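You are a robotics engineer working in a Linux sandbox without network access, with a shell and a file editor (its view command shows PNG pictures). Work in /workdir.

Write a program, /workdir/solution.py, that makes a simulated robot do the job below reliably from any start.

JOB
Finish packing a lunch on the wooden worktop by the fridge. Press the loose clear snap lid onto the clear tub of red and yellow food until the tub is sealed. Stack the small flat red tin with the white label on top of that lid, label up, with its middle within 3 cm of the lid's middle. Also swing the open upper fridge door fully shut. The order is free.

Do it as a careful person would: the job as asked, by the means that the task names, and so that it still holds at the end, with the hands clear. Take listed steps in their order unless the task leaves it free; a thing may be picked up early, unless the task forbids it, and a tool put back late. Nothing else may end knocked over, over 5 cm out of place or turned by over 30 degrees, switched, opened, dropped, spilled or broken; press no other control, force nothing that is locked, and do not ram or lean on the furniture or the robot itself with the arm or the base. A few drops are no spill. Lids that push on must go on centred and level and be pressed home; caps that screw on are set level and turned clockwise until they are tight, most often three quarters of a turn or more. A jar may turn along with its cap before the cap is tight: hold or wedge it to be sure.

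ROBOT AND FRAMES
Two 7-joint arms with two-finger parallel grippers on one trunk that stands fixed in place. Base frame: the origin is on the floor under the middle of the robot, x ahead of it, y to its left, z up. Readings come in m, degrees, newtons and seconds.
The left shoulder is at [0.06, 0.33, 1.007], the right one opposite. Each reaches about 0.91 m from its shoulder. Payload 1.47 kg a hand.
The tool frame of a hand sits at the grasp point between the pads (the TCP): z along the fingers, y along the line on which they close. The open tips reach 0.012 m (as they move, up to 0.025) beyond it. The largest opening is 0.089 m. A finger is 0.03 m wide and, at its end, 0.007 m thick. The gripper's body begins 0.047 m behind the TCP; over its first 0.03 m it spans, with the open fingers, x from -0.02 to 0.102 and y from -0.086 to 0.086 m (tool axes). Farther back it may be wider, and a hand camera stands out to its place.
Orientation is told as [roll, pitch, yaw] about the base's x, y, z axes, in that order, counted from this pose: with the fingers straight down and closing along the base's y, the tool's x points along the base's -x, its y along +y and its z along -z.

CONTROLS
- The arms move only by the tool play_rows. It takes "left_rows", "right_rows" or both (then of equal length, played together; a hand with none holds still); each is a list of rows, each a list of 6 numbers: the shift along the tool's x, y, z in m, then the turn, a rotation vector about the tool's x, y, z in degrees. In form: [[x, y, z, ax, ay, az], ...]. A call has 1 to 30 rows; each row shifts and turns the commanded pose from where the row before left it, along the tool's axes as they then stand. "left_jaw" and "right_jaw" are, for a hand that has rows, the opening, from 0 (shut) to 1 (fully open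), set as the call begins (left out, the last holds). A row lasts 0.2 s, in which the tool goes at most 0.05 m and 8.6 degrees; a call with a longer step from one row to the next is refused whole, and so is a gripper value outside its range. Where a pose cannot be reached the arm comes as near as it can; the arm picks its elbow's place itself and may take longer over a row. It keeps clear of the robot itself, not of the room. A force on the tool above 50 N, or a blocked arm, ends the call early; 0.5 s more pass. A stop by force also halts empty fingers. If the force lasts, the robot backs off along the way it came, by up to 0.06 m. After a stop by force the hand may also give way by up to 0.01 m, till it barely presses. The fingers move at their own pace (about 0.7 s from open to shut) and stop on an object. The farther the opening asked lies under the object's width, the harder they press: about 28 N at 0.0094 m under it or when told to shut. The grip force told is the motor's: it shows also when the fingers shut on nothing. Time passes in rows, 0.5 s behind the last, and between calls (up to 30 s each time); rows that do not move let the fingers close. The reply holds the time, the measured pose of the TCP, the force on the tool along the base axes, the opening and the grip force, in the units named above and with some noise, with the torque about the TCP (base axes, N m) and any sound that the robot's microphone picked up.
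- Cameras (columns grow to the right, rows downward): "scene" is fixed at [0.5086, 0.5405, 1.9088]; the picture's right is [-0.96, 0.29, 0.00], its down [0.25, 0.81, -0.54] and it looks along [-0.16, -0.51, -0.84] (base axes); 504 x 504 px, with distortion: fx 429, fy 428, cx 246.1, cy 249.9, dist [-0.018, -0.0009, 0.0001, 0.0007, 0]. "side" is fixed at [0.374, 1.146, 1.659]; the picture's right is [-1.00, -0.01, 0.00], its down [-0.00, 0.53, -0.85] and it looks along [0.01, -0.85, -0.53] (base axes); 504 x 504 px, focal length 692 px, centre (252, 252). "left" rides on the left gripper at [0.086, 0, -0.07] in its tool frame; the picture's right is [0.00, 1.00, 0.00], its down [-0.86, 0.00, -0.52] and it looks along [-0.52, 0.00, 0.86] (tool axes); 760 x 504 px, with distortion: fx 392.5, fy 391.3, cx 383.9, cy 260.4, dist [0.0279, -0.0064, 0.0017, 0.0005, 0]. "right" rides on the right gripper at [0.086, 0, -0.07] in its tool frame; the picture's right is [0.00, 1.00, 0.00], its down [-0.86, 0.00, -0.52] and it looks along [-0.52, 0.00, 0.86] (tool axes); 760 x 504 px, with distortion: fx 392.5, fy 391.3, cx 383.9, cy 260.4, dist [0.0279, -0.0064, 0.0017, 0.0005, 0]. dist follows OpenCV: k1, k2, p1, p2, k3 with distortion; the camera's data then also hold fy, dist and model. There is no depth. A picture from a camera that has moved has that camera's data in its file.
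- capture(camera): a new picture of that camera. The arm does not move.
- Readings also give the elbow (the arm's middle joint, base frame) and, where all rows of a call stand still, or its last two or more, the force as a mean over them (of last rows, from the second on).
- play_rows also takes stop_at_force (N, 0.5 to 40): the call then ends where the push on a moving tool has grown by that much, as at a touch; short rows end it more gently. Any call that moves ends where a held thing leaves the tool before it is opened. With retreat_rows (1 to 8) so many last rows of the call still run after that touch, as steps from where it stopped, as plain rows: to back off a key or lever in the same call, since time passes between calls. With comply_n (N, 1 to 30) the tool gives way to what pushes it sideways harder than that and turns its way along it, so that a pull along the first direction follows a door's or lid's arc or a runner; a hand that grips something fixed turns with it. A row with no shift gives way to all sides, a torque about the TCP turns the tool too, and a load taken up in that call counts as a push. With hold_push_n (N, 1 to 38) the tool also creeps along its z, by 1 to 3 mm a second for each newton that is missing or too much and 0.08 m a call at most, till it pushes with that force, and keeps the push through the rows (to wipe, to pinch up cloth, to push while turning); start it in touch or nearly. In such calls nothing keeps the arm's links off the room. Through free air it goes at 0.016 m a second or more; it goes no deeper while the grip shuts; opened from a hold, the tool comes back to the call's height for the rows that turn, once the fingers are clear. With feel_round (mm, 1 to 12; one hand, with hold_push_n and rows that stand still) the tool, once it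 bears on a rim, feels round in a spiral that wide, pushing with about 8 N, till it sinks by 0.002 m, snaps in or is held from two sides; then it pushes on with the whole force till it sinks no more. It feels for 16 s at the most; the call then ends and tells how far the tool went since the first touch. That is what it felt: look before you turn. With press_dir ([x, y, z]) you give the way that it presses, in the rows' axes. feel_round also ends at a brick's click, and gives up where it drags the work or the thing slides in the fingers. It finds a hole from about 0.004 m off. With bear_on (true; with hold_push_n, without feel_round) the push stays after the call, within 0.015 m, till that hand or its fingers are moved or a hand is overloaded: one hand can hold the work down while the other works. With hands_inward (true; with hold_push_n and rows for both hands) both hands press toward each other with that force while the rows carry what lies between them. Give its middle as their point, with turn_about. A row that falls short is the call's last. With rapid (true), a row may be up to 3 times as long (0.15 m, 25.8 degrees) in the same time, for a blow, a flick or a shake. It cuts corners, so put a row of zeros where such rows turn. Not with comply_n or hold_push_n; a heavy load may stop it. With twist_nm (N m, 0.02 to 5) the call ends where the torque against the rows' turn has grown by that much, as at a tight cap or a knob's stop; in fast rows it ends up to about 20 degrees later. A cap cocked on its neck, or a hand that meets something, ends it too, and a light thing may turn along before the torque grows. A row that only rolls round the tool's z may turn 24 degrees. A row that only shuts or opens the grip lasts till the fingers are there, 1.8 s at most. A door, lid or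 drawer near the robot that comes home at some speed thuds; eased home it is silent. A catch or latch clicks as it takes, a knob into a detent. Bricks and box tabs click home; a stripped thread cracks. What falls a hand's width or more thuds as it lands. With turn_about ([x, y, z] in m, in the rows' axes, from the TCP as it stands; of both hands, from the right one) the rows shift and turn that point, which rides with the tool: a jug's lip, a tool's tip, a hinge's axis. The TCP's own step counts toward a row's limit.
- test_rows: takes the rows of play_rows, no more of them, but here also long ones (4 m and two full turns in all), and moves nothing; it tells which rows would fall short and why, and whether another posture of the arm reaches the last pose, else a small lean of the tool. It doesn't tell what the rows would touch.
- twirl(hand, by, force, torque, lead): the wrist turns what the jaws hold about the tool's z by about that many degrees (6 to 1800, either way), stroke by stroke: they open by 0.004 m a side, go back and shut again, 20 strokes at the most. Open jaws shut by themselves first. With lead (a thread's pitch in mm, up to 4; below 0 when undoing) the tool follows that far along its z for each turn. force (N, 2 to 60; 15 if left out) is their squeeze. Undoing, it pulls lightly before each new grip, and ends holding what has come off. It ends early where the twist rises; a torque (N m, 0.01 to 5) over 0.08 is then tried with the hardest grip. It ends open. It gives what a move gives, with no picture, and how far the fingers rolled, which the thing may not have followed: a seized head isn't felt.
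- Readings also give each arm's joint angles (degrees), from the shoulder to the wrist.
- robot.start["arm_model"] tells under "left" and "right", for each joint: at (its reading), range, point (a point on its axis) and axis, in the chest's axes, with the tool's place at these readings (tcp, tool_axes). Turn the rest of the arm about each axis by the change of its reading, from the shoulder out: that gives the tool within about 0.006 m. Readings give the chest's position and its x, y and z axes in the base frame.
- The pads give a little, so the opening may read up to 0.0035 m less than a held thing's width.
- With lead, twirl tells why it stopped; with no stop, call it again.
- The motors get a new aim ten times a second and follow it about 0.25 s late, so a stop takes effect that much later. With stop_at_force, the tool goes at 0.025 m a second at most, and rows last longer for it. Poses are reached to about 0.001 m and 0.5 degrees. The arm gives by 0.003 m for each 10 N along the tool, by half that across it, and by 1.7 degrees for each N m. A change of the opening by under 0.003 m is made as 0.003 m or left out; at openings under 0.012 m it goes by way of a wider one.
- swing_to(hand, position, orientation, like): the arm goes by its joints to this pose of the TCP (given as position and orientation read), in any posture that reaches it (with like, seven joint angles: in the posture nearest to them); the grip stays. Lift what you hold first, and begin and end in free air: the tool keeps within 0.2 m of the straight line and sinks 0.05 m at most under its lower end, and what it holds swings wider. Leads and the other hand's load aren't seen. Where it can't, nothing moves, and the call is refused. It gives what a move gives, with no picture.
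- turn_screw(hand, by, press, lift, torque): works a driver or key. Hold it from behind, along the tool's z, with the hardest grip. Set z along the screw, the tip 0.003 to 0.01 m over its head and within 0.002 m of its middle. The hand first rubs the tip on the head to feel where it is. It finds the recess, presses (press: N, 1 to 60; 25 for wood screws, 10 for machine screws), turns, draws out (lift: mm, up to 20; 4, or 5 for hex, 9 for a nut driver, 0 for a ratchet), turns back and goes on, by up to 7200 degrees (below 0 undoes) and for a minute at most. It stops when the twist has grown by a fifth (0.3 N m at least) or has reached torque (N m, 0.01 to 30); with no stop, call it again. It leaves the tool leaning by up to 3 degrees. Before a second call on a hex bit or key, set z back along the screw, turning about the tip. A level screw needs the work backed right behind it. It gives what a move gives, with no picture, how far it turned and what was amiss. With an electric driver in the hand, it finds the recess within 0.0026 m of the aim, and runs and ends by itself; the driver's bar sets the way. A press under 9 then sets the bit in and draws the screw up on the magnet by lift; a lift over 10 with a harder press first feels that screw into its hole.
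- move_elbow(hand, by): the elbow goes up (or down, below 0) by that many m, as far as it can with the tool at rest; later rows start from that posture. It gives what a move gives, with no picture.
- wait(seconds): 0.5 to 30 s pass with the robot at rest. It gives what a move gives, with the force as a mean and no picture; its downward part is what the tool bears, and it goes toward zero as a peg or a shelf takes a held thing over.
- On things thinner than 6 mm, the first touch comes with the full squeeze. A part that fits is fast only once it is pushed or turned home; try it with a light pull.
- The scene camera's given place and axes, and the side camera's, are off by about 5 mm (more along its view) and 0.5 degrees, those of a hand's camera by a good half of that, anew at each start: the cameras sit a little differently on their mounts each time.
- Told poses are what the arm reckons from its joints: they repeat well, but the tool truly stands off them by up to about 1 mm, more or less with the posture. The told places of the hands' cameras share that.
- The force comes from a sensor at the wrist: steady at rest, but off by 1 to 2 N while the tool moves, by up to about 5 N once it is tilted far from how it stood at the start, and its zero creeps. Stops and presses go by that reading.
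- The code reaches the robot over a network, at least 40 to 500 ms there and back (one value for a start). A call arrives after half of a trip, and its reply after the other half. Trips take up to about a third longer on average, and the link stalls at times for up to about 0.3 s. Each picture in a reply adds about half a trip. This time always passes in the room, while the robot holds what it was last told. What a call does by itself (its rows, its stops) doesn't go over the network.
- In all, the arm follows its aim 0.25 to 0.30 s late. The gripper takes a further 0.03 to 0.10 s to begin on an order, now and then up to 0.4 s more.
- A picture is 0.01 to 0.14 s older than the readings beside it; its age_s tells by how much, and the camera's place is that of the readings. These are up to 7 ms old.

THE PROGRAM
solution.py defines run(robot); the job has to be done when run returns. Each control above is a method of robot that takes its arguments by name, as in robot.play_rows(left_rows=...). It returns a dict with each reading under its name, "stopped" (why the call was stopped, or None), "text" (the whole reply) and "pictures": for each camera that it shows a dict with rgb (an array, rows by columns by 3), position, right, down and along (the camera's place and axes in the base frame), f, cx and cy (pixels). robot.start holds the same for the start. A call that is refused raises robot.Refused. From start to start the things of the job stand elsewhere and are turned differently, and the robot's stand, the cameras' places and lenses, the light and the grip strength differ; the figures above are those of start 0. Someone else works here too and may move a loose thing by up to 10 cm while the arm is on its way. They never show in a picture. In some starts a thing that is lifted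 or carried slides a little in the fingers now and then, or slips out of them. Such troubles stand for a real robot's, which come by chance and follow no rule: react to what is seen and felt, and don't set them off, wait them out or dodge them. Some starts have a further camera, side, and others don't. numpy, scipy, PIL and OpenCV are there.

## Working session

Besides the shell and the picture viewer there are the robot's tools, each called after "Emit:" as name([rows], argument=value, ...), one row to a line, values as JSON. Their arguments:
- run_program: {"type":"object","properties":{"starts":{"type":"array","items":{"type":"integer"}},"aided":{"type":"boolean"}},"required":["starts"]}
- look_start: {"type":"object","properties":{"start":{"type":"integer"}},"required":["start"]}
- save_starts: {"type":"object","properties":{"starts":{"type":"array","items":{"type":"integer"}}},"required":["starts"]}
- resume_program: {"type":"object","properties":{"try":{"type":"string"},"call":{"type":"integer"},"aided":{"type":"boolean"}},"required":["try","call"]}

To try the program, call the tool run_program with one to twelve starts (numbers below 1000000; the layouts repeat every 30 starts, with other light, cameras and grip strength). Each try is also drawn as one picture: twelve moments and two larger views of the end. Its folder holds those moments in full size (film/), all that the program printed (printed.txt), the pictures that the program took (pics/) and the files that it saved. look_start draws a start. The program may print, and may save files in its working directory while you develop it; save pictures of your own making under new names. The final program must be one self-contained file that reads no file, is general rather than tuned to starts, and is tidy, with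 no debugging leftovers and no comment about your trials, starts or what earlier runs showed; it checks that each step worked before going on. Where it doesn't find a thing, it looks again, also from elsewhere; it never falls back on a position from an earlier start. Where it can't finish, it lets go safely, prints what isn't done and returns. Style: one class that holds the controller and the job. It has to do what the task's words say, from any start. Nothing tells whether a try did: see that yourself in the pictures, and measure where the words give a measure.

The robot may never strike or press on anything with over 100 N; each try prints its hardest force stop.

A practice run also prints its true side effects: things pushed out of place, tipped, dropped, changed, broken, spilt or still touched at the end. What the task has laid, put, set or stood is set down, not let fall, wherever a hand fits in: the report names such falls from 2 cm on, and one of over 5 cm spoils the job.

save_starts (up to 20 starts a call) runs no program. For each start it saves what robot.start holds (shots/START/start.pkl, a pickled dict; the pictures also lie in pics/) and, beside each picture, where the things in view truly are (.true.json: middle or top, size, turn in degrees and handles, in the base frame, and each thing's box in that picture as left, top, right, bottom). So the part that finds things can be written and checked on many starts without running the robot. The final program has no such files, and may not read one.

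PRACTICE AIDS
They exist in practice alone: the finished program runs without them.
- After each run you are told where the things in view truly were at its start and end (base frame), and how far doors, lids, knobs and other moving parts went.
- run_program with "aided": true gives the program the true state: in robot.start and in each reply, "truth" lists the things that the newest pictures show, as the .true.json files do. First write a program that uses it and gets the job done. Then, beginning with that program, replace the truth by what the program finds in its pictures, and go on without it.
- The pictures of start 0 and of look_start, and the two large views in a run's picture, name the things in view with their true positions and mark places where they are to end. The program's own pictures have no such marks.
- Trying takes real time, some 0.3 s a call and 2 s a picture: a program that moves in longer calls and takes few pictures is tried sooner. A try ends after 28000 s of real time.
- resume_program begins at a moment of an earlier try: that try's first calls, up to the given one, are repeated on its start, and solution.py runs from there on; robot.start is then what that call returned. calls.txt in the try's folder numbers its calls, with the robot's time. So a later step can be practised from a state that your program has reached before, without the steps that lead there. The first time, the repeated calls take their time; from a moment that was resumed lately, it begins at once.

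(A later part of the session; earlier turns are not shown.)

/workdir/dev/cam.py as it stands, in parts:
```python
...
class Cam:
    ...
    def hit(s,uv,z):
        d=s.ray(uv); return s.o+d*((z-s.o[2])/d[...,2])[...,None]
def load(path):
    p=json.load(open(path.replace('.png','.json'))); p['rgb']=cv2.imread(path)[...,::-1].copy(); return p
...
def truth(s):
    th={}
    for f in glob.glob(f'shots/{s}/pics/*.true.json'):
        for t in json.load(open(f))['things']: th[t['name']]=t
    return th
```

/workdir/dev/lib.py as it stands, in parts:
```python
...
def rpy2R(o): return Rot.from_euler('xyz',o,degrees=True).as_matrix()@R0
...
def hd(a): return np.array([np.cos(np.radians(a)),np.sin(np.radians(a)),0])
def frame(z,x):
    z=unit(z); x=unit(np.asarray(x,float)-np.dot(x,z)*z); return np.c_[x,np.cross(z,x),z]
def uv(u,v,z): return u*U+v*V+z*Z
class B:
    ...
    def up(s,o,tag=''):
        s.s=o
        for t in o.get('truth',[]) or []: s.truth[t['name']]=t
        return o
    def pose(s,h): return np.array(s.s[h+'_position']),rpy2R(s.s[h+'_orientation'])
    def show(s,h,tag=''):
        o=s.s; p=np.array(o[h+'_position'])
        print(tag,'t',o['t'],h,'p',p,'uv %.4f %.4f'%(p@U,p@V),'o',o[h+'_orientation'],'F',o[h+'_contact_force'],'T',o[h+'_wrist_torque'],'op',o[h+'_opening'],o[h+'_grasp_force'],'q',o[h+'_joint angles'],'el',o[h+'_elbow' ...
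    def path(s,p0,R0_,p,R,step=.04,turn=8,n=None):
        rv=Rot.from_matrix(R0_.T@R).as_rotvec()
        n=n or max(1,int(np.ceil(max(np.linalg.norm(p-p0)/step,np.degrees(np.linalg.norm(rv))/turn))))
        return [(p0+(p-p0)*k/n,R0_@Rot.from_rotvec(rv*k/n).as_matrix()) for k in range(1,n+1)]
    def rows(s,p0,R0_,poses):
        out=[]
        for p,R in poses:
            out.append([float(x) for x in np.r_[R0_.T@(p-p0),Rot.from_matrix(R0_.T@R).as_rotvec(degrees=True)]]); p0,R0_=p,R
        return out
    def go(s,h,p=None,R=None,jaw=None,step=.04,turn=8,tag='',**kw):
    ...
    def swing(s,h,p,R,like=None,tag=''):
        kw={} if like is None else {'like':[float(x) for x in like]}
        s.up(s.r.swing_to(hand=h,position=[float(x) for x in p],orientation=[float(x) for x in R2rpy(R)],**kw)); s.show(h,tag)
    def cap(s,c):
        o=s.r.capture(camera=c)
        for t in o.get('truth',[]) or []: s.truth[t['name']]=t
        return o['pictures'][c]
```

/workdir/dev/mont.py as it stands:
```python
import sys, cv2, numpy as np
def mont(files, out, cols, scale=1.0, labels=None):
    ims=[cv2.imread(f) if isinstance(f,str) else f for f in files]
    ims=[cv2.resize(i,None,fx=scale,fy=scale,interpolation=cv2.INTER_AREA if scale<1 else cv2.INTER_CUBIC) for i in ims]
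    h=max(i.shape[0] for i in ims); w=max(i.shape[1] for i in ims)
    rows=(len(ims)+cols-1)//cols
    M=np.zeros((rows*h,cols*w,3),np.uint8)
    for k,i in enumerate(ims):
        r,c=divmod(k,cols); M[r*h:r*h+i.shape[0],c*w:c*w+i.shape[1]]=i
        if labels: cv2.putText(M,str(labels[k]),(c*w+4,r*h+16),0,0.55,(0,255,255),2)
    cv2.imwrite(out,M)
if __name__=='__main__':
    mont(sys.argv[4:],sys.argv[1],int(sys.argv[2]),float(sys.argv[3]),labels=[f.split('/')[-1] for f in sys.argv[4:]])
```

```bash
cd /workdir; cat runs/003_start0/printed.txt | cut -c1-400 | head -80; ls -R runs/003_start0; cat runs/003_start0/calls.txt | cut -c1-150 | head -30
```

```text
/workdir/runs/003_start0 ['.link', 'solution.py', 'printed.txt', 'pics']
a t 2.4 left p [0.3535 0.283  1.1196] uv 0.4501 -0.0499 o [-0.1, -0.1, 60.1] F [-0.1, 0.2, 0.1] T [-0.03, -0.01, 0.0] op 0.0888 0.0 q [20.3, -34.2, -7.4, 122.2, -4.2, 91.7, -105.8] el [-0.0521, 0.379, 1.2791]   {}
t: 2.4
left_position: [0.3535, 0.283, 1.1196]
left_orientation: [-0.1, -0.1, 60.1]
left_contact_force: [-0.1, 0.2, 0.1]
left_wrist_torque: [-0.03, -0.01, 0.0]
left_opening: 0.0888
left_grasp_force: 0.0
left_joint angles: [20.3, -34.2, -7.4, 122.2, -4.2, 91.7, -105.8]
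left_elbow: [-0.0521, 0.379, 1.2791]
right_position: [0.2817, -0.6635, 1.2302]
right_orientation: [0.0, 0.0, 0.0]
right_contact_force: [0.2, 0.1, 0.2]
right_wrist_torque: [-0.02, 0.01, 0.0]
right_opening: 0.0888
right_grasp_force: 0.0
right_joint angles: [-54.7, -6.6, -1.5, 79.8, -0.2, 106.7, 123.8]
right_elbow: [0.0698, -0.3462, 1.304]
left joints allow a turn about the tool's z of: [150.0, -360.0]
chest position: [0.0, 0.0001, 1.007]
chest axes: [[1.0, 0.0001, 0.0], [-0.0001, 1.0, 0.0], [0.0, 0.0, 1.0]]
{'stopped': None, 't': 2.4, 'left_position': [0.3535, 0.283, 1.1196], 'left_orientation': [-0.1, -0.1, 60.1], 'left_contact_force': [-0.1, 0.2, 0.1], 'left_wrist_torque': [-0.03, -0.01, 0.0], 'left_opening': 0.0888, 'left_grasp_force': 0.0, 'left_joint angles': [20.3, -34.2, -7.4, 122.2, -4.2, 91.7, -105.8], 'left_elbow': [-0.0521, 0.379, 1.2791], 'right_position': [0.2817, -0.6635, 1.2302], 'righ
taken ['stopped', 'text', 'taken', 'truth', 'pictures'] ['left']
b t 4.3 left p [0.2617 0.2621 0.9803] uv 0.3704 0.0003 o [0.2, -0.1, 45.1] F [0.0, -0.1, 0.2] T [0.01, 0.0, 0.0] op 0.0888 0.1 q [25.5, -56.2, -4.9, 156.6, -4.3, 79.7, -111.4] el [-0.131, 0.4259, 1.2138]   {}
c t 5.7 left p [0.3323 0.332  0.9502] uv 0.4697 -0.0002 o [0.0, 0.3, 44.6] F [0.1, 0.1, -0.1] T [-0.01, 0.01, 0.0] op 0.0888 0.0 q [21.0, -42.0, -18.8, 153.4, -13.2, 67.7, -123.4] el [-0.0831, 0.4031, 1.2579]   {}
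d t 9.0 left p [0.3321 0.3316 1.0001] uv 0.4693 -0.0004 o [-0.4, 0.1, 135.1] F [-0.4, 0.1, 0.0] T [-0.02, -0.06, -0.01] op 0.0888 0.1 q [-1.4, -41.8, 1.0, 146.8, 0.5, 74.6, -45.7] el [-0.096, 0.3249, 1.2601]   {}
d t 10.9 left p [0.368  0.2967 0.9448] uv 0.4700 -0.0504 o [0.4, -26.5, 134.7] F [0.2, 0.1, 0.8] T [-0.05, -0.01, 0.01] op 0.0888 0.1 q [-1.1, -10.9, 15.9, 131.3, -10.2, 82.5, -27.9] el [0.055, 0.315, 1.3037]   {}
d t 12.6 left p [0.3313 0.3324 1.0495] uv 0.4693 0.0008 o [0.1, 0.2, 135.0] F [0.1, -0.1, 0.2] T [0.02, 0.01, 0.0] op 0.0888 0.0 q [-1.6, -41.4, 0.6, 138.5, 0.7, 82.9, -46.2] el [-0.094, 0.325, 1.2612]   {}
e t 13.8 left p [0.333  0.3333 0.9511] uv 0.4711 0.0002 o [0.1, -0.2, 135.0] F [0.0, 0.2, 0.3] T [-0.02, -0.01, 0.0] op 0.0 18.4 q [-1.3, -39.6, 0.6, 153.6, 0.3, 66.3, -45.9] el [-0.0858, 0.326, 1.266]   {}
touch lid t 16.5 left p [0.3326 0.332  0.9339] uv 0.4699 -0.0004 o [0.0, -0.2, 135.1] F [0.1, 0.1, 0.9] T [-0.02, 0.0, 0.0] op 0.0 21.2 q [-1.1, -38.9, 0.7, 156.0, 0.4, 63.1, -45.7] el [-0.0831, 0.327, 1.2679] STOP stopped in row 10 (left hand): the force on the tool changed by as much as was asked; the commanded pose now lies on the row's line, as far along as the tool got {}
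t: 16.5
left_position: [0.3326, 0.332, 0.9339]
left_orientation: [0.0, -0.2, 135.1]
left_contact_force: [0.1, 0.1, 0.9]
left_wrist_torque: [-0.02, 0.0, 0.0]
left_opening: 0.0
left_grasp_force: 21.2
left_joint angles: [-1.1, -38.9, 0.7, 156.0, 0.4, 63.1, -45.7]
left_elbow: [-0.0831, 0.327, 1.2679]
right_position: [0.2815, -0.6636, 1.2302]
right_orientation: [0.0, 0.0, 0.0]
right_contact_force: [0.1, 0.0, -0.2]
right_wrist_torque: [0.01, 0.01, 0.01]
right_opening: 0.0888
right_grasp_force: 0.1
right_joint angles: [-54.7, -6.6, -1.5, 79.8, -0.2, 106.7, 123.8]
right_elbow: [0.0698, -0.3462, 1.304]
left joints allow a turn about the tool's z of: [200.0, -290.0]
chest position: [0.0, 0.0001, 1.007]
chest axes: [[1.0, 0.0, 0.0], [0.0, 1.0, 0.0], [0.0, 0.0, 1.0]]
stopped in row 10 (left hand): the force on the tool changed by as much as was asked; the commanded pose now lies on the row's line, as far along as the tool got
 t 17.6 left p [0.3317 0.3333 0.9502] uv 0.4702 0.0011 o [0.0, -0.1, 135.1] F [0.1, -0.2, 0.1] T [0.03, 0.01, -0.01] op 0.0 19.3 q [-1.1, -40.1, 0.5, 154.0, 0.2, 66.2, -45.8] el [-0.089, 0.327, 1.265]   {}
 t 18.6 left p [0.291  0.3724 0.9503] uv 0.4691 0.0576 o [0.0, 0.0, 135.1] F [-0.1, -0.1, 0.3] T [0.02, -0.01, 0.0] op 0.0 19.5 q [-4.8, -50.0, -4.8, 158.9, -3.9, 71.0, -51.5] el [-0.1301, 0.3188, 1.235]   {}
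touch rim t 21.5 left p [0.2922 0.3725 0.9341] uv 0.4700 0.0568 o [0.0, -0.2, 135.1] F [-0.1, -0.1, 0.7] T [0.0, -0.04, 0.0] op 0.0 22.2 q [-4.8, -48.9, -5.0, 161.1, -4.2, 67.9, -51.4] el [-0.1259, 0.319, 1.2389] STOP stopped in row 11 (left hand): the force on the tool changed by as much as was asked; the commanded pose now lies on the row's line, as far along as the tool got {}
 t 22.6 left p [0.2911 0.3734 0.9501] uv 0.4699 0.0582 o [0.0, -0.1, 135.1] F [0.0, 0.0, 0.0] T [0.0, 0.0, 0.0] op 0.0 19.1 q [-4.7, -49.9, -4.9, 158.9, -4.1, 71.1, -51.5] el [-0.13, 0.3189, 1.2361]   {}
 t 23.6 left p [0.2534 0.4103 0.9502] uv 0.4693 0.1109 o [0.0, 0.0, 135.1] F [-0.1, 0.0, 0.2] T [0.01, -0.02, 0.0] op 0.0 19.2 q [-9.5, -58.0, -10.6, 161.8, -9.3, 75.9, -57.8] el [-0.1601, 0.303, 1.2061]   {}
touch top t 27.4 left p [0.2543 0.4105 0.9246] uv 0.4701 0.1105 o [0.1, -0.2, 135.1] F [-0.2, 0.0, 0.6] T [-0.01, 0.0, 0.0] op 0.0 19.6 q [-9.8, -57.1, -11.4, 165.6, -10.2, 71.4, -57.6] el [-0.156, 0.303, 1.2099] STOP stopped in row 15 (left hand): the force on the tool changed by as much as was asked; the commanded pose now lies on the row's line, as far along as the tool got {}
 t 29.0 left p [0.254  0.4095 1.0502] uv 0.4692 0.1100 o [-0.4, -0.2, 135.1] F [0.1, 0.0, 0.2] T [0.01, 0.0, 0.0] op 0.0885 0.1 q [-7.6, -55.8, -8.2, 144.7, -7.2, 90.6, -57.3] el [-0.152, 0.3093, 1.215]   {}
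 t 31.1 left p [0.4315 0.2188 1.0294] uv 0.4598 -0.1504 o [0.3, -0.4, 135.1] F [0.0, -0.3, 0.0] T [0.01, -0.02, -0.01] op 0.0885 0.1 q [1.2, -17.7, 13.4, 124.1, 4.3, 73.7, -32.1] el [0.0189, 0.319, 1.3021]   {}
runs/003_start0:
calls.txt
film
film.png
pics
printed.txt
solution.py

runs/003_start0/film:
00_0s.png
01_6s.png
02_6s.png
03_11s.png
04_11s.png
05_17s.png
06_17s.png
07_22s.png
08_22s.png
09_27s.png
10_27s.png
11_31s.png

runs/003_start0/pics:
000_left.json
000_left.png
000_right.json
000_right.png
000_scene.json
000_scene.png
000_side.json
000_side.png
002_left.json
002_left.png
004_left.json
004_left.png
007_left.json
007_left.png
009_left.json
009_left.png
012_left.json
012_left.png
017_left.json
017_left.png
021_left.json
021_left.png
027_left.json
027_left.png
030_left.json
030_left.png
1 2.4 s play_rows
2 2.5 s capture
3 4.3 s play_rows
4 4.4 s capture
5 5.7 s play_rows
6 5.9 s capture
7 9.0 s play_rows
8 9.1 s capture
9 10.9 s play_rows
10 11.0 s capture
11 12.6 s play_rows
12 13.8 s play_rows
13 16.5 s play_rows
14 16.6 s capture
15 17.6 s play_rows
16 18.6 s play_rows
17 21.5 s play_rows
18 21.6 s capture
19 22.6 s play_rows
20 23.6 s play_rows
21 27.4 s play_rows
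22 27.5 s capture
23 29.0 s play_rows
24 31.1 s play_rows
25 31.2 s capture
```

```bash
cd /workdir; P=runs/003_start0/pics; python3 dev/mont.py v/a.png 2 1.0 $P/002_left.png $P/004_left.png $P/007_left.png $P/012_left.png $P/021_left.png $P/030_left.png
```

```text
(no output)
```

View /workdir/v/a.png

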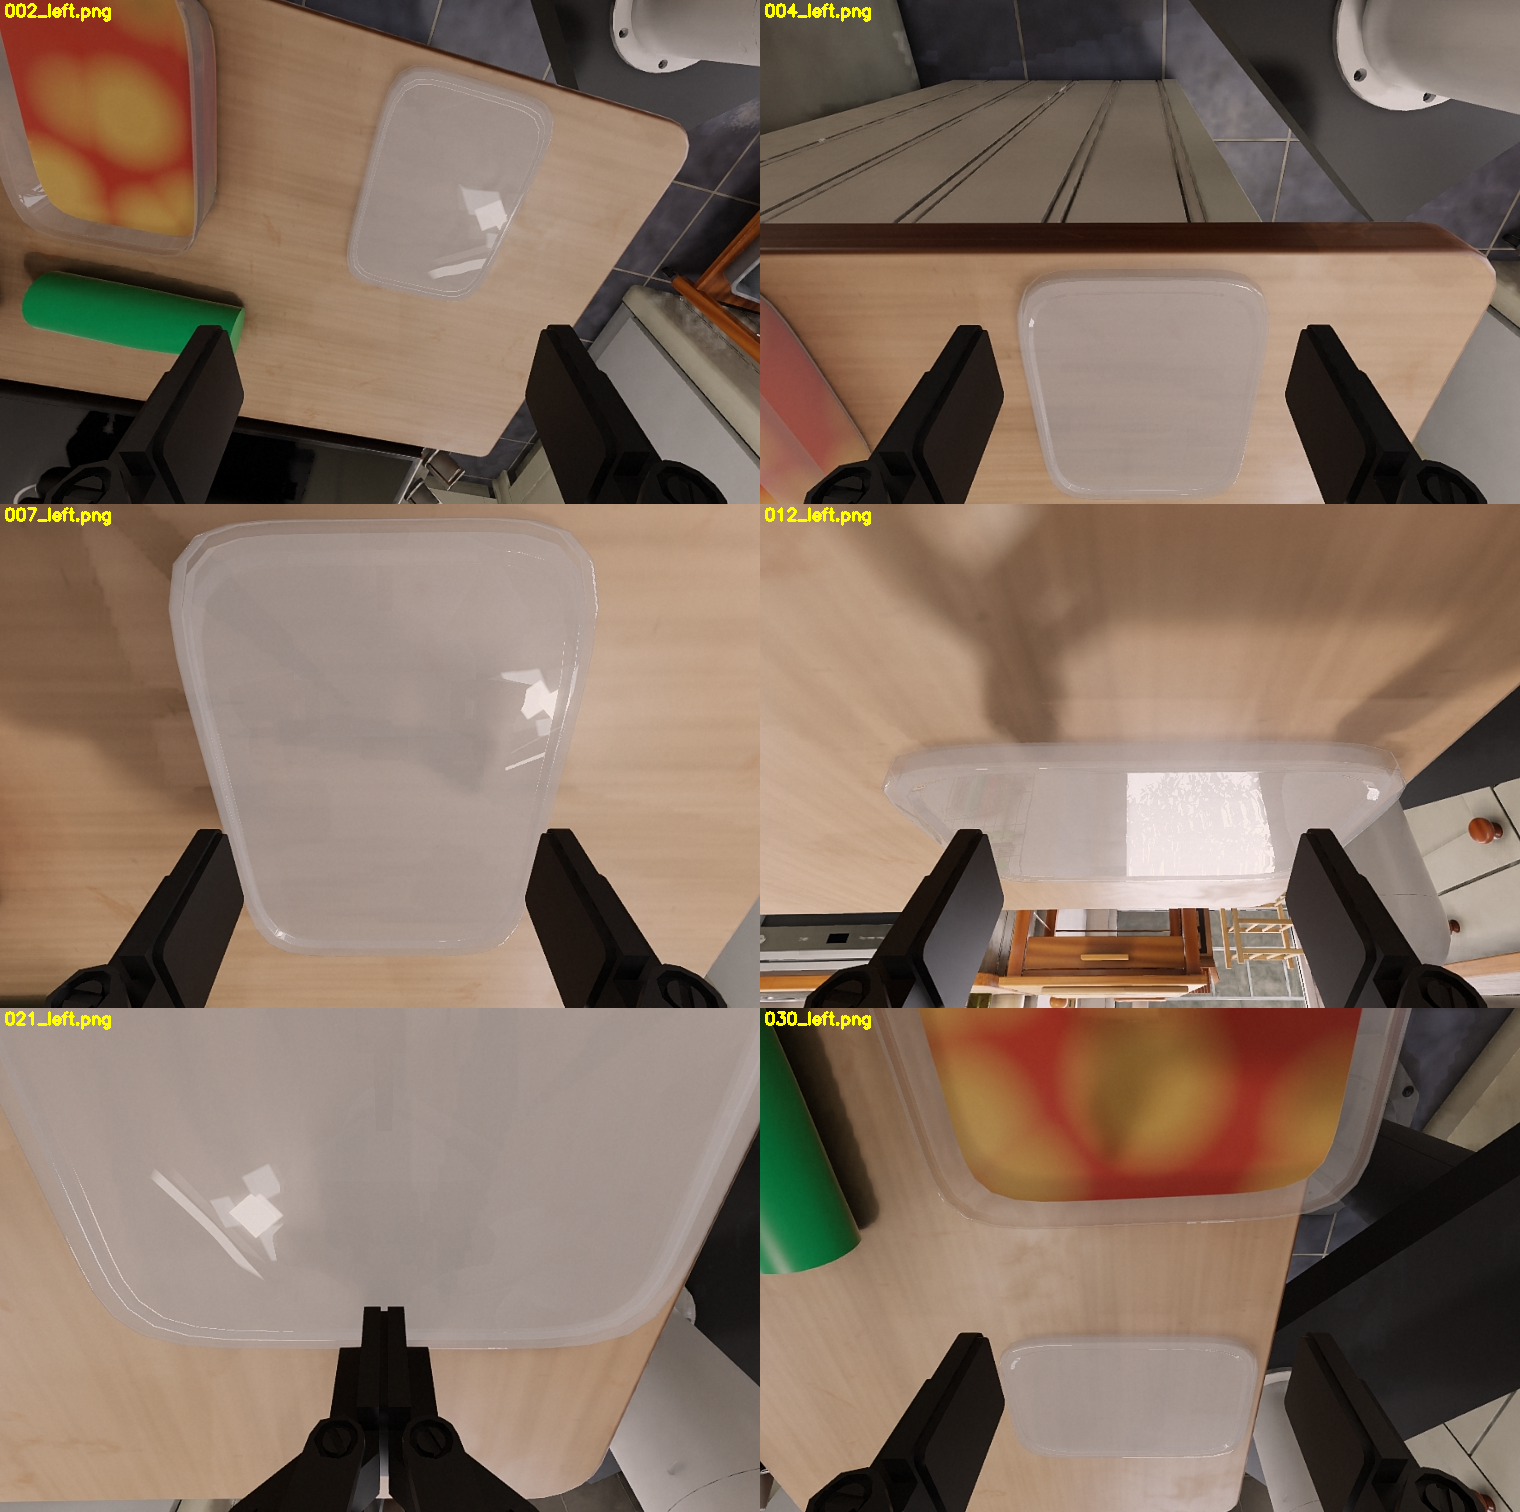

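View /workdir/runs/003_start0/film.png

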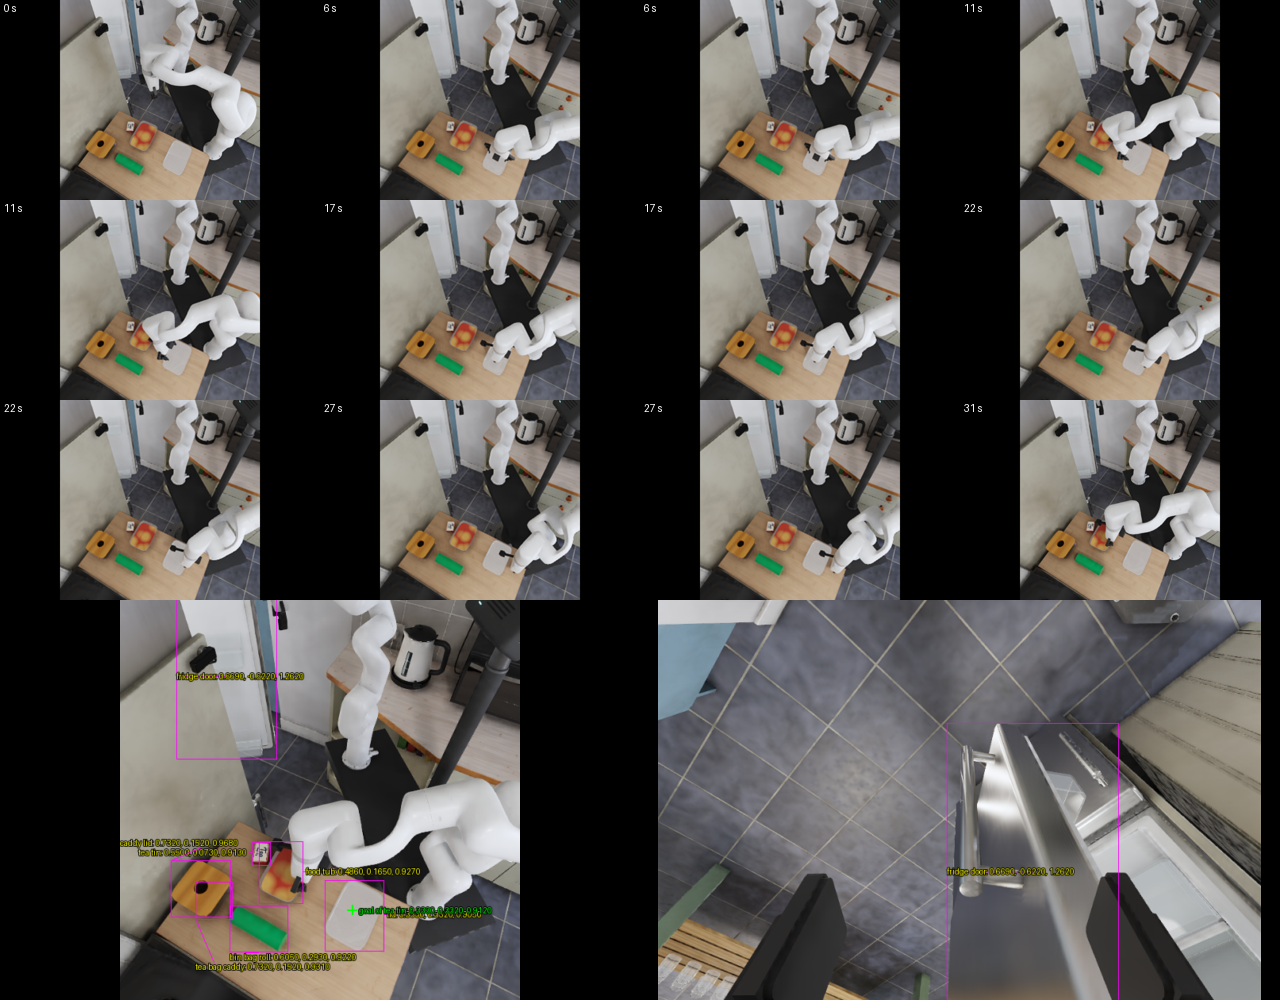

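```bash
cd /workdir; cat > dev/kin.py <<'E'
import numpy as np
from scipy.spatial.transform import Rotation as Rot
def axrot(a,t):
    K=np.array([[0,-a[2],a[1]],[a[2],0,-a[0]],[-a[1],a[0],0]]); return np.eye(3)+np.sin(t)*K+(1-np.cos(t))*K@K
class Arm:
    def __init__(s,start,h):
        m=start['arm_model'][h]; c=np.array(start['chest position']); A=np.array(start['chest axes']).T
        s.q0=np.array(m['at']); s.lim=np.array(m['range']); s.pt=np.array(m['point'])@A.T+c; s.ax=np.array(m['axis'])@A.T
        s.ax/=np.linalg.norm(s.ax,axis=1)[:,None]
        s.tcp=A@np.array(m['tcp'])+c; s.R=A@np.array(m['tool_axes']).T
    def fk(s,q):
        R=np.eye(3); t=np.zeros(3); P=[];A=[]
        for i in range(7):
            p=R@s.pt[i]+t; a=R@s.ax[i]; P.append(p); A.append(a)
            D=axrot(a,np.radians(q[i]-s.q0[i])); R=D@R; t=D@(t-p)+p
        return R@s.tcp+t,R@s.R,np.array(P),np.array(A)
    def ik(s,p,R,q,it=60,rest=None):
        q=np.array(q,float)
        for k in range(it):
            pp,RR,P,A=s.fk(q)
            e=np.r_[p-pp,0.3*Rot.from_matrix(R@RR.T).as_rotvec()]
            if np.linalg.norm(e)<2e-4: break
            J=np.r_[np.cross(A,pp-P).T,0.3*A.T]
            Ji=J.T@np.linalg.inv(J@J.T+1e-4*np.eye(6))
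            dq=np.degrees(Ji@e)
            if rest is not None: dq+=0.2*(np.eye(7)-Ji@J)@(rest-q)
            dq*=min(1,15/np.abs(dq).max())
            q=np.clip(q+dq,s.lim[:,0],s.lim[:,1])
        return q,np.linalg.norm(e)
E
python3 -c "
import sys; sys.path.insert(0,'dev')
from cam import *; from kin import *; from lib import *
np.set_printoptions(precision=3,suppress=True,linewidth=150)
c=Cam(load('shots/0/pics/000_right.png'))
for px in [(0,150),(45,135),(70,112),(95,30),(140,30),(160,0),(80,340),(330,475),(515,146),(575,165),(740,30)]:
    p=c.hit(px,0); print(px,p,p@U,p@V)
d=pickle.load(open('shots/0/start.pkl','rb'))
a=Arm(d,'left'); print(a.fk([1.2, -17.7, 13.4, 124.1, 4.3, 73.7, -32.1]))
a=Arm(d,'right'); q=a.q0
piv=np.array([0.952,-0.683,0])
for z,pitch in [(1.2,20),(1.15,35),(1.2,45)]:
  q=np.array([-60,-20,0,70,0,50,0.])
  for ang in [40,35,25,15,5,0]:
    p=piv+0.5*hd(135+ang)-0.04*hd(45+ang)+z*Z
    zt=hd(45+ang*.5)*np.cos(np.radians(pitch))-Z*np.sin(np.radians(pitch))
    R=frame(zt,Z)
    q,e=a.ik(p,R,q); print(ang,p,q,e,a.fk(q)[2][[3,4]].ravel())
"
cat > dev/e2.py <<'E'
def run(robot):
    b=B(robot)
    np.set_printoptions(precision=4,suppress=True)
    b.go('left',uv(.56,0.0,1.12),frame(-Z,-hd(90)),tag='a')
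    b.go('right',[.24,-.64,1.25],tag='r')
    def look(az,pitch):
        zt=hd(az)*np.cos(np.radians(pitch))-Z*np.sin(np.radians(pitch))
        return frame(zt,-Z)
    b.cap('scene')
    b.go('right',[.24,-.66,1.28],look(-30,55),tag='r'); b.cap('right')
    b.go('right',[.20,-.70,1.28],look(-75,55),tag='r'); b.cap('right')
    b.go('right',[.1,-.70,1.28],look(-120,60),tag='r'); b.cap('right')
    b.go('right',[.24,-.66,1.28],look(-30,80),tag='r')
    # fingertip support function
    P=uv(.66,0.03,0)
    for jaw in (0,0.6):
      for ax,ang in [('x',0),('y',10),('y',20),('y',30),('y',45),('y',-10),('y',-20),('y',-30),('x',10),('x',20),('x',35),('x',-20)]:
        if jaw and (ax,ang) not in [('x',0),('y',20)]: continue
        R=frame(-Z,-hd(90))@Rot.from_euler(ax,-ang,degrees=True).as_matrix()
        b.go('left',P+.95*Z,R,jaw=jaw)
        o=b.go('left',P+.9*Z,step=.002,stop_at_force=2)
        p,Rm=b.pose('left'); print('SUP',jaw,ax,ang,Rm.T@-Z,p[2]-.9,o['left_contact_force'],o['left_opening'])
        b.go('left',P+.95*Z)
E
cat dev/lib.py dev/e2.py > solution.py
```

```text
(0, 150) [ 0.56  -1.915  0.   ] -0.9579107079771765 -1.7496143299528766
(45, 135) [ 0.511 -1.75   0.   ] -0.8758681068504064 -1.5983780233287215
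(70, 112) [ 0.44  -1.642  0.   ] -0.8497939510000146 -1.4721622883064498
(95, 30) [ 0.219 -1.48  -0.   ] -0.89180667261063 -1.2018642424545622
(140, 30) [ 0.218 -1.355  0.   ] -0.8037887034698507 -1.112090649688618
(160, 0) [ 0.147 -1.277  0.   ] -0.7992214615304762 -1.0072196649156202
(80, 340) [ 1.386 -1.985  0.   ] -0.42304473489228367 -2.383693104193128
(330, 475) [ 2.415 -0.972 -0.   ] 1.0207316891737777 -2.395156394904967
(515, 146) [ 0.541 -0.236  0.   ] 0.2158318356991543 -0.5498210783444502
(575, 165) [ 0.605 -0.026  0.   ] 0.41001104223703305 -0.4461639049025024
(740, 30) [0.221 0.332 0.   ] 0.39079392467319196 0.07858787563410324
(array([0.432, 0.219, 1.029]), array([[ 0.709, -0.705, -0.009],
       [-0.705, -0.709,  0.001],
       [-0.007,  0.006, -1.   ]]), array([[ 0.06 ,  0.33 ,  1.007],
       [ 0.06 ,  0.33 ,  1.007],
       [-0.029,  0.332,  1.286],
       [ 0.019,  0.319,  1.302],
       [ 0.36 ,  0.236,  1.277],
       [ 0.36 ,  0.236,  1.277],
       [ 0.433,  0.219,  1.179]]), array([[ 0.   ,  0.   , -1.   ],
       [ 0.021,  1.   ,  0.   ],
       [ 0.304, -0.006, -0.953],
       [ 0.241,  0.968,  0.07 ],
       [-0.934,  0.212,  0.289],
       [ 0.221,  0.975, -0.001],
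       [ 0.009, -0.001,  1.   ]]))
40 [ 0.45  -0.679  1.2  ] [  88.958  -54.561 -109.523   46.33    21.529  114.385  -85.842] 0.00011996522662822531 [ 0.105 -0.58   1.163  0.283 -0.859  1.279]
35 [ 0.453 -0.636  1.2  ] [  74.316  -44.27  -105.08    70.957   27.813  102.54   -90.783] 7.556487727294434e-05 [ 0.051 -0.55   1.207  0.278 -0.806  1.285]
25 [ 0.468 -0.55   1.2  ] [ 52.794 -28.336 -90.958  96.905  41.341  89.889 -96.921] 3.5231708185457143e-06 [ 0.017 -0.473  1.264  0.282 -0.702  1.293]
15 [ 0.499 -0.468  1.2  ] [ 28.163 -21.866 -62.554 112.185  51.957  78.065 -97.565] 8.25829519913722e-05 [ 0.005 -0.412  1.288  0.3   -0.603  1.294]
5 [ 0.543 -0.392  1.2  ] [ 24.493 -23.741 -45.649 120.102  56.774  60.009 -93.153] 8.43210209578787e-06 [-0.001 -0.399  1.29   0.332 -0.511  1.288]
0 [ 0.57  -0.358  1.2  ] [ 26.159 -21.926 -40.817 120.859  60.455  51.999 -91.765] 4.080329718352113e-05 [ 0.01  -0.393  1.294  0.353 -0.467  1.287]
40 [ 0.45  -0.679  1.15 ] [  86.561  -46.919 -113.888   55.761   13.196  109.868  -94.12 ] 0.0001601428703672953 [ 0.094 -0.561  1.192  0.297 -0.828  1.296]
35 [ 0.453 -0.636  1.15 ] [  74.534  -36.855 -108.998   75.569   19.965   99.874  -96.278] 6.880383524063468e-06 [ 0.057 -0.526  1.231  0.294 -0.776  1.298]
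25 [ 0.468 -0.55   1.15 ] [  51.752  -17.779  -93.329   98.496   36.522   89.897 -101.076] 2.8400497140529777e-06 [ 0.044 -0.435  1.285  0.301 -0.673  1.304]
15 [ 0.499 -0.468  1.15 ] [ 24.884 -18.985 -57.154 112.834  40.365  75.045 -94.109] 0.00012375206768390118 [ 0.016 -0.399  1.293  0.318 -0.579  1.296]
5 [ 0.543 -0.392  1.15 ] [ 23.921 -20.687 -43.14  119.548  42.757  58.83  -85.117] 3.76285585029076e-06 [ 0.013 -0.39   1.295  0.348 -0.493  1.286]
0 [ 0.57  -0.358  1.15 ] [ 25.607 -18.443 -38.908 119.858  45.146  51.936 -81.555] 2.691912515591248e-05 [ 0.026 -0.383  1.298  0.369 -0.452  1.283]
40 [ 0.45  -0.679  1.2  ] [ -52.162   50.546  -64.668   19.763  105.751  142.907 -100.77 ] 0.002530238512923758 [ 0.17  -0.549  1.176  0.311 -0.795  1.383]
35 [ 0.453 -0.636  1.2  ] [ -22.991   35.518  -70.031   55.372   76.658  136.545 -116.091] 0.0001963535458963646 [ 0.211 -0.448  1.235  0.322 -0.738  1.398]
25 [ 0.468 -0.55   1.2  ] [  18.956   21.34   -90.144   82.286   62.943  120.008 -111.845] 3.662972200353405e-05 [ 0.178 -0.345  1.28   0.326 -0.642  1.395]
15 [ 0.499 -0.468  1.2  ] [  52.972   27.298 -116.665   95.77    67.993  112.936 -104.257] 3.571119152830766e-05 [ 0.166 -0.268  1.278  0.342 -0.551  1.388]
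5 [ 0.543 -0.392  1.2  ] [  63.241   38.445 -122.433  101.082   77.935  109.153  -94.766] 5.971273238821671e-06 [ 0.172 -0.207  1.254  0.373 -0.466  1.379]
0 [ 0.57  -0.358  1.2  ] [  65.812   42.264 -121.672  101.127   82.007  105.794  -89.073] 2.4505280836610714e-05 [ 0.173 -0.187  1.242  0.392 -0.428  1.374]
```

Emit:
run_program(starts=[0], aided=true)

```text
start 0: the program ran to its end; ended at 93 s after 52 calls; force stops 0; side effects: none; picture: runs/004_start0/film.png
truly, at the start (base frame, m): fridge door middle [0.669, -0.622, 1.262], turned to 35.0 degrees (shut 0.0, open 112.0); food tub middle [0.486, 0.165, 0.927], turned -132.0 degrees; tea tin middle [0.55, 0.073, 0.913], turned 70.0 degrees; lid middle [0.332, 0.332, 0.905], turned 45.0 degrees; caddy lid middle [0.732, 0.152, 0.968], turned 45.0 degrees; bin bag roll middle [0.605, 0.293, 0.922], turned 135.0 degrees
truly, at the end (base frame, m): fridge door middle [0.669, -0.622, 1.262], turned to 35.0 degrees (shut 0.0, open 112.0); food tub middle [0.486, 0.165, 0.927], turned -132.0 degrees; tea tin middle [0.55, 0.073, 0.913], turned 70.0 degrees; lid middle [0.332, 0.332, 0.905], turned 45.0 degrees; bin bag roll middle [0.605, 0.293, 0.922], turned 135.0 degrees; contact grill lid middle [0.856, 0.601, 0.988], turned to -0.0 degrees (shut 0.0, open 98.0); utensil unit middle drawer middle [0.502, 0.349, 0.541], slid to 0.0 (shut 0.0, open 0.384); contact grill middle [0.872, 0.585, 0.947], turned -135.0 degrees; caddy lid middle [0.732, 0.152, 0.968], turned 45.0 degrees; tea bag caddy middle [0.732, 0.152, 0.931], turned 45.0 degrees
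truly, parts that move: fridge door turns from 0 (shut) to 112 (open) degrees: 35 at the start, 35 to 35 on the way, 35 at the end; kettle lid turns from 0 (shut) to 82 (open) degrees: -0 at the start, -0 to -0 on the way, -0 at the end; contact grill lid turns from 0 (shut) to 98 (open) degrees: -0 at the start, -0 to -0 on the way, -0 at the end; utensil unit middle drawer slides from 0 (shut) to 384 (open) mm: 0 at the start, 0 to 0 on the way, 0 at the end
 q [4.3, -23.5, -29.2, 146.8, -5.0, 35.9, -111.2] el [-0.013, 0.3611, 1.2942]   {}
 t 80.8 left p [0.4454 0.4877 0.9249] uv 0.6598 0.0299 o [-19.9, 0.0, 89.8] F [-0.1, -0.1, 0.3] T [0.03, -0.01, 0.02] op 0.0 18.5 q [5.3, -20.9, -30.7, 149.3, -3.9, 30.8, -112.6] el [-0.0002, 0.3618, 1.2971] STOP stopped in row 15 (left hand): the force on the tool changed by as much as was asked; the commanded pose now lies on the row's line, as far along as the tool got {}
SUP 0 x -20 [-0.      0.3404  0.9403] 0.024900000000000033 [-0.1, -0.1, 0.3] 0.0
 t 81.6 left p [0.4456 0.4884 0.9501] uv 0.6604 0.0303 o [-20.0, 0.0, 89.8] F [0.0, -0.2, -0.3] T [0.03, -0.02, 0.01] op 0.0 18.8 q [4.3, -23.7, -29.3, 146.9, -5.2, 35.8, -111.2] el [-0.0141, 0.361, 1.2941]   {}
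 t 82.9 left p [0.4456 0.4874 0.9495] uv 0.6597 0.0296 o [0.0, 0.3, 89.8] F [0.2, -0.1, 0.4] T [0.03, 0.03, 0.0] op 0.0535 0.1 q [6.1, -10.0, -27.3, 129.5, -4.9, 59.6, -108.4] el [0.0581, 0.354, 1.3041]   {}
 t 86.6 left p [0.4455 0.4876 0.9225] uv 0.6598 0.0298 o [0.0, 0.3, 89.9] F [0.1, 0.1, 0.8] T [0.01, 0.0, -0.01] op 0.0535 0.1 q [6.1, -7.8, -27.7, 132.2, -4.1, 54.9, -109.2] el [0.0689, 0.3541, 1.304] STOP stopped in row 16 (left hand): the force on the tool changed by as much as was asked; the commanded pose now lies on the row's line, as far along as the tool got {}
SUP 0.6 x 0 [-0.0052  0.      1.    ] 0.022499999999999964 [0.1, 0.1, 0.8] 0.0535
 t 87.5 left p [0.4451 0.4881 0.9497] uv 0.6599 0.0304 o [-0.1, 0.3, 89.8] F [-0.1, -0.3, 0.0] T [0.04, -0.02, 0.0] op 0.0535 0.0 q [5.9, -10.1, -27.2, 129.6, -5.0, 59.6, -108.6] el [0.057, 0.354, 1.304]   {}
 t 88.8 left p [0.4457 0.4881 0.9499] uv 0.6603 0.0300 o [-0.1, -20.2, 90.3] F [0.0, 0.2, 0.1] T [-0.02, 0.0, 0.0] op 0.0535 0.0 q [5.0, -12.8, -17.4, 135.0, -28.7, 56.2, -85.8] el [0.0459, 0.347, 1.3039]   {}
 t 92.2 left p [0.4459 0.4873 0.9261] uv 0.6599 0.0293 o [0.0, -20.1, 90.2] F [0.4, 0.1, 1.0] T [-0.04, 0.04, 0.02] op 0.0535 0.1 q [4.8, -10.7, -17.8, 137.1, -29.4, 52.3, -84.5] el [0.056, 0.346, 1.3041] STOP stopped in row 14 (left hand): the force on the tool changed by as much as was asked; the commanded pose now lies on the row's line, as far along as the tool got {}
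SUP 0.6 y 20 [0.3437 0.     0.9391] 0.026100000000000012 [0.4, 0.1, 1.0] 0.0535
 t 93.0 left p [0.4446 0.4877 0.9499] uv 0.6592 0.0305 o [0.2, -20.1, 90.2] F [0.2, 0.0, 0.3] T [-0.01, 0.03, 0.02] op 0.0535 0.2 q [5.0, -12.8, -17.3, 135.0, -28.5, 56.5, -86.0] el [0.0451, 0.347, 1.304]   {}
```

```bash
cd /workdir; grep SUP runs/004_start0/printed.txt; head -6 runs/004_start0/printed.txt;  P=runs/004_start0/pics; python3 dev/mont.py v/a.png 2 0.9 $(ls $P/*.png | grep -v 000_)
```

```text
SUP 0 x 0 [-0.     -0.0052  1.    ] 0.024599999999999955 [-0.2, -0.1, 0.6] 0.0
SUP 0 y 10 [0.1719 0.0017 0.9851] 0.026799999999999935 [0.1, 0.2, 0.6] 0.0
SUP 0 y 20 [0.3404 0.     0.9403] 0.028200000000000003 [0.1, 0.0, 0.5] 0.0
SUP 0 y 30 [ 0.506  -0.003   0.8625] 0.028899999999999926 [0.1, 0.2, 0.6] 0.0
SUP 0 y 45 [0.7046 0.     0.7096] 0.028100000000000014 [0.4, 0.3, 0.2] 0.0
SUP 0 y -10 [-0.1736 -0.0052  0.9848] 0.026799999999999935 [-0.3, -0.3, 0.5] 0.0
SUP 0 y -20 [-0.3437  0.0016  0.9391] 0.028100000000000014 [-0.6, -0.4, 0.6] 0.0
SUP 0 y -30 [-0.4985  0.0015  0.8669] 0.02859999999999996 [-0.6, -0.4, 0.1] 0.0
SUP 0 x 10 [-0.0035 -0.1754  0.9845] 0.025000000000000022 [-0.2, -0.3, 1.0] 0.0
SUP 0 x 20 [ 0.0017 -0.3453  0.9385] 0.02429999999999999 [0.0, 0.0, 1.0] 0.0
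SUP 0 x 35 [ 0.     -0.5721  0.8202] 0.02290000000000003 [-0.5, -0.2, 1.4] 0.0
SUP 0 x -20 [-0.      0.3404  0.9403] 0.024900000000000033 [-0.1, -0.1, 0.3] 0.0
SUP 0.6 x 0 [-0.0052  0.      1.    ] 0.022499999999999964 [0.1, 0.1, 0.8] 0.0535
SUP 0.6 y 20 [0.3437 0.     0.9391] 0.026100000000000012 [0.4, 0.1, 1.0] 0.0535
a t 3.0 left p [0.3964 0.3971 1.1199] uv 0.5611 0.0005 o [-0.2, 0.0, 89.9] F [0.2, 0.0, 0.2] T [-0.01, 0.02, 0.0] op 0.0888 0.0 q [10.3, -26.5, -15.8, 116.0, -7.0, 89.5, -94.0] el [-0.0221, 0.359, 1.2921]   {}
r t 4.3 right p [ 0.2396 -0.6393  1.2502] uv -0.2826 -0.6215 o [-0.1, -0.1, 0.0] F [0.0, 0.0, 0.3] T [0.01, -0.01, -0.01] op 0.0888 0.0 q [-55.5, -12.6, -3.4, 82.1, -0.8, 110.4, 120.9] el [0.0499, -0.3212, 1.304]   {}
r t 6.3 right p [ 0.2405 -0.6604  1.2792] uv -0.2969 -0.6370 o [0.3, -34.9, -30.2] F [-0.2, 0.0, 0.2] T [0.01, -0.01, 0.01] op 0.0888 0.1 q [-61.8, -32.7, -8.1, 106.8, 17.5, 78.4, 141.1] el [-0.0009, -0.2322, 1.282]   {}
r t 8.6 right p [ 0.2002 -0.6995  1.2808] uv -0.3531 -0.6362 o [0.1, -35.2, -75.0] F [-0.1, -0.3, -0.1] T [0.02, -0.02, 0.01] op 0.0888 0.2 q [-94.8, -36.4, 15.5, 109.6, 12.4, 70.5, 175.2] el [0.085, -0.1989, 1.273]   {}
r t 10.6 right p [ 0.1005 -0.7005  1.2805] uv -0.4243 -0.5664 o [-0.2, -30.1, -119.9] F [-0.1, 0.2, 0.1] T [-0.02, -0.02, 0.02] op 0.0888 0.1 q [-172.3, -59.8, 34.3, 98.0, 42.1, 99.6, 175.3] el [0.2928, -0.3291, 1.192]   {}
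r t 13.9 right p [ 0.2396 -0.659   1.2804] uv -0.2966 -0.6354 o [-0.3, -10.0, -30.1] F [0.0, -0.2, -0.2] T [0.01, -0.02, 0.0] op 0.0888 0.1 q [-149.0, -30.2, 46.8, 77.8, 35.0, 116.0, 122.2] el [0.1789, -0.3029, 1.278]   {}
```

View /workdir/v/a.png

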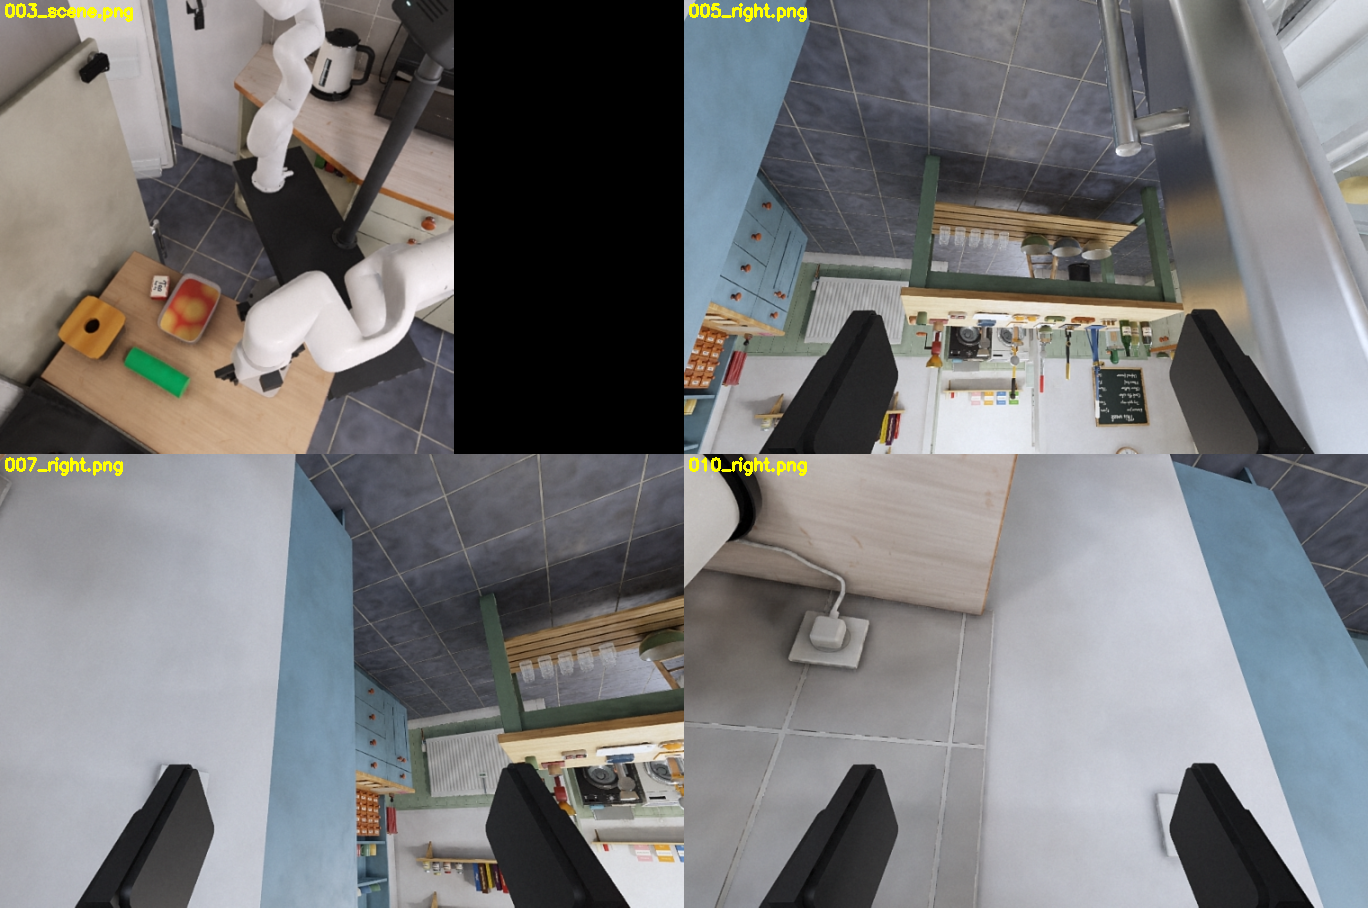

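```bash
cd /workdir; cat >> dev/lib.py <<'E'
    def both(s,poses,tag='',**kw):
        a={}
        for h in poses:
            p0,Ra=s.pose(h); a[h+'_rows']=s.rows(p0,Ra,poses[h])
        s.up(s.r.play_rows(**a,**kw))
        for h in poses: s.show(h,tag)
        return s.s
    def tr(s,*names):
        for n in names:
            t=s.truth.get(n); 
            if t: print('   TRUE',n,t.get('centre'),t.get('yaw'),t.get('tilt'),t.get('foot_top_z'),t.get('now'),{k:v for k,v in t.items() if k not in ('name','centre','yaw','tilt','foot_top_z','now','size','box','handles','moves','axis','pivot','shut_open')})
    def extra(s):
        ls=[l for l in s.s['text'].split('\n') if not l.startswith(('left_','right_','chest','t:','left joints','right joints'))]
        if ls: print('   TEXT',ls)
E
cat > dev/e3.py <<'E'
def run(robot):
    b=B(robot); arms={h:Arm(robot.start,h) for h in ('left','right')}
    np.set_printoptions(precision=4,suppress=True,linewidth=200)
    def sw(h,p,R,seed,tag=''):
        q,e=arms[h].ik(np.array(p),R,seed,rest=np.array(seed,float),it=200); print('ik',q,e); b.swing(h,p,R,q,tag)
    piv=np.array(b.truth['fridge door']['pivot']); piv[2]=0
    sw('right',[.21,-.70,1.25],rpy2R([0,-15,15]),[-65,0,0,80,0,90,100]); b.cap('right')
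    def dp(ang,off=0.0):
        R=rpy2R([0,-45,45+ang*.4]); return piv+.50*hd(135+ang)+(0.0+off)*hd(225+ang)+1.2*Z-R[:,2]*.0246,R
    p,R=dp(48,.03)
    b.go('right',[.27,-.76,1.23],R,jaw=0); b.cap('right')
    b.go('right',p,R); b.cap('right')
    poses=[dp(a,.03) for a in np.arange(47,30,-1)]
    b.both({'right':poses},stop_at_force=2,tag='touch'); b.extra(); b.cap('right'); b.tr('fridge door')
    for a0,a1 in [(34,25),(25,15),(15,6),(6,2),(2,0),(0,-1.5),(-1.5,-3)]:
        b.both({'right':[dp(a,.03) for a in np.linspace(a0,a1,10)[1:]]},stop_at_force=30,tag='push %g'%a1); b.extra(); b.cap('right'); b.tr('fridge door')
        if b.s['stopped']: break
    b.go('right',b.pose('right')[0]-.1*U); b.cap('right'); b.cap('scene'); b.cap('side'); b.tr('fridge door')
    b.go('right',[.28,-.40,1.22],rpy2R([0,-15,20]),jaw=1); b.cap('right')
    b.go('right',[.3,-.25,1.2],rpy2R([0,-15,45])); b.cap('right')
E
cat dev/kin.py dev/lib.py dev/e3.py > solution.py
```

```text
(no output)
```

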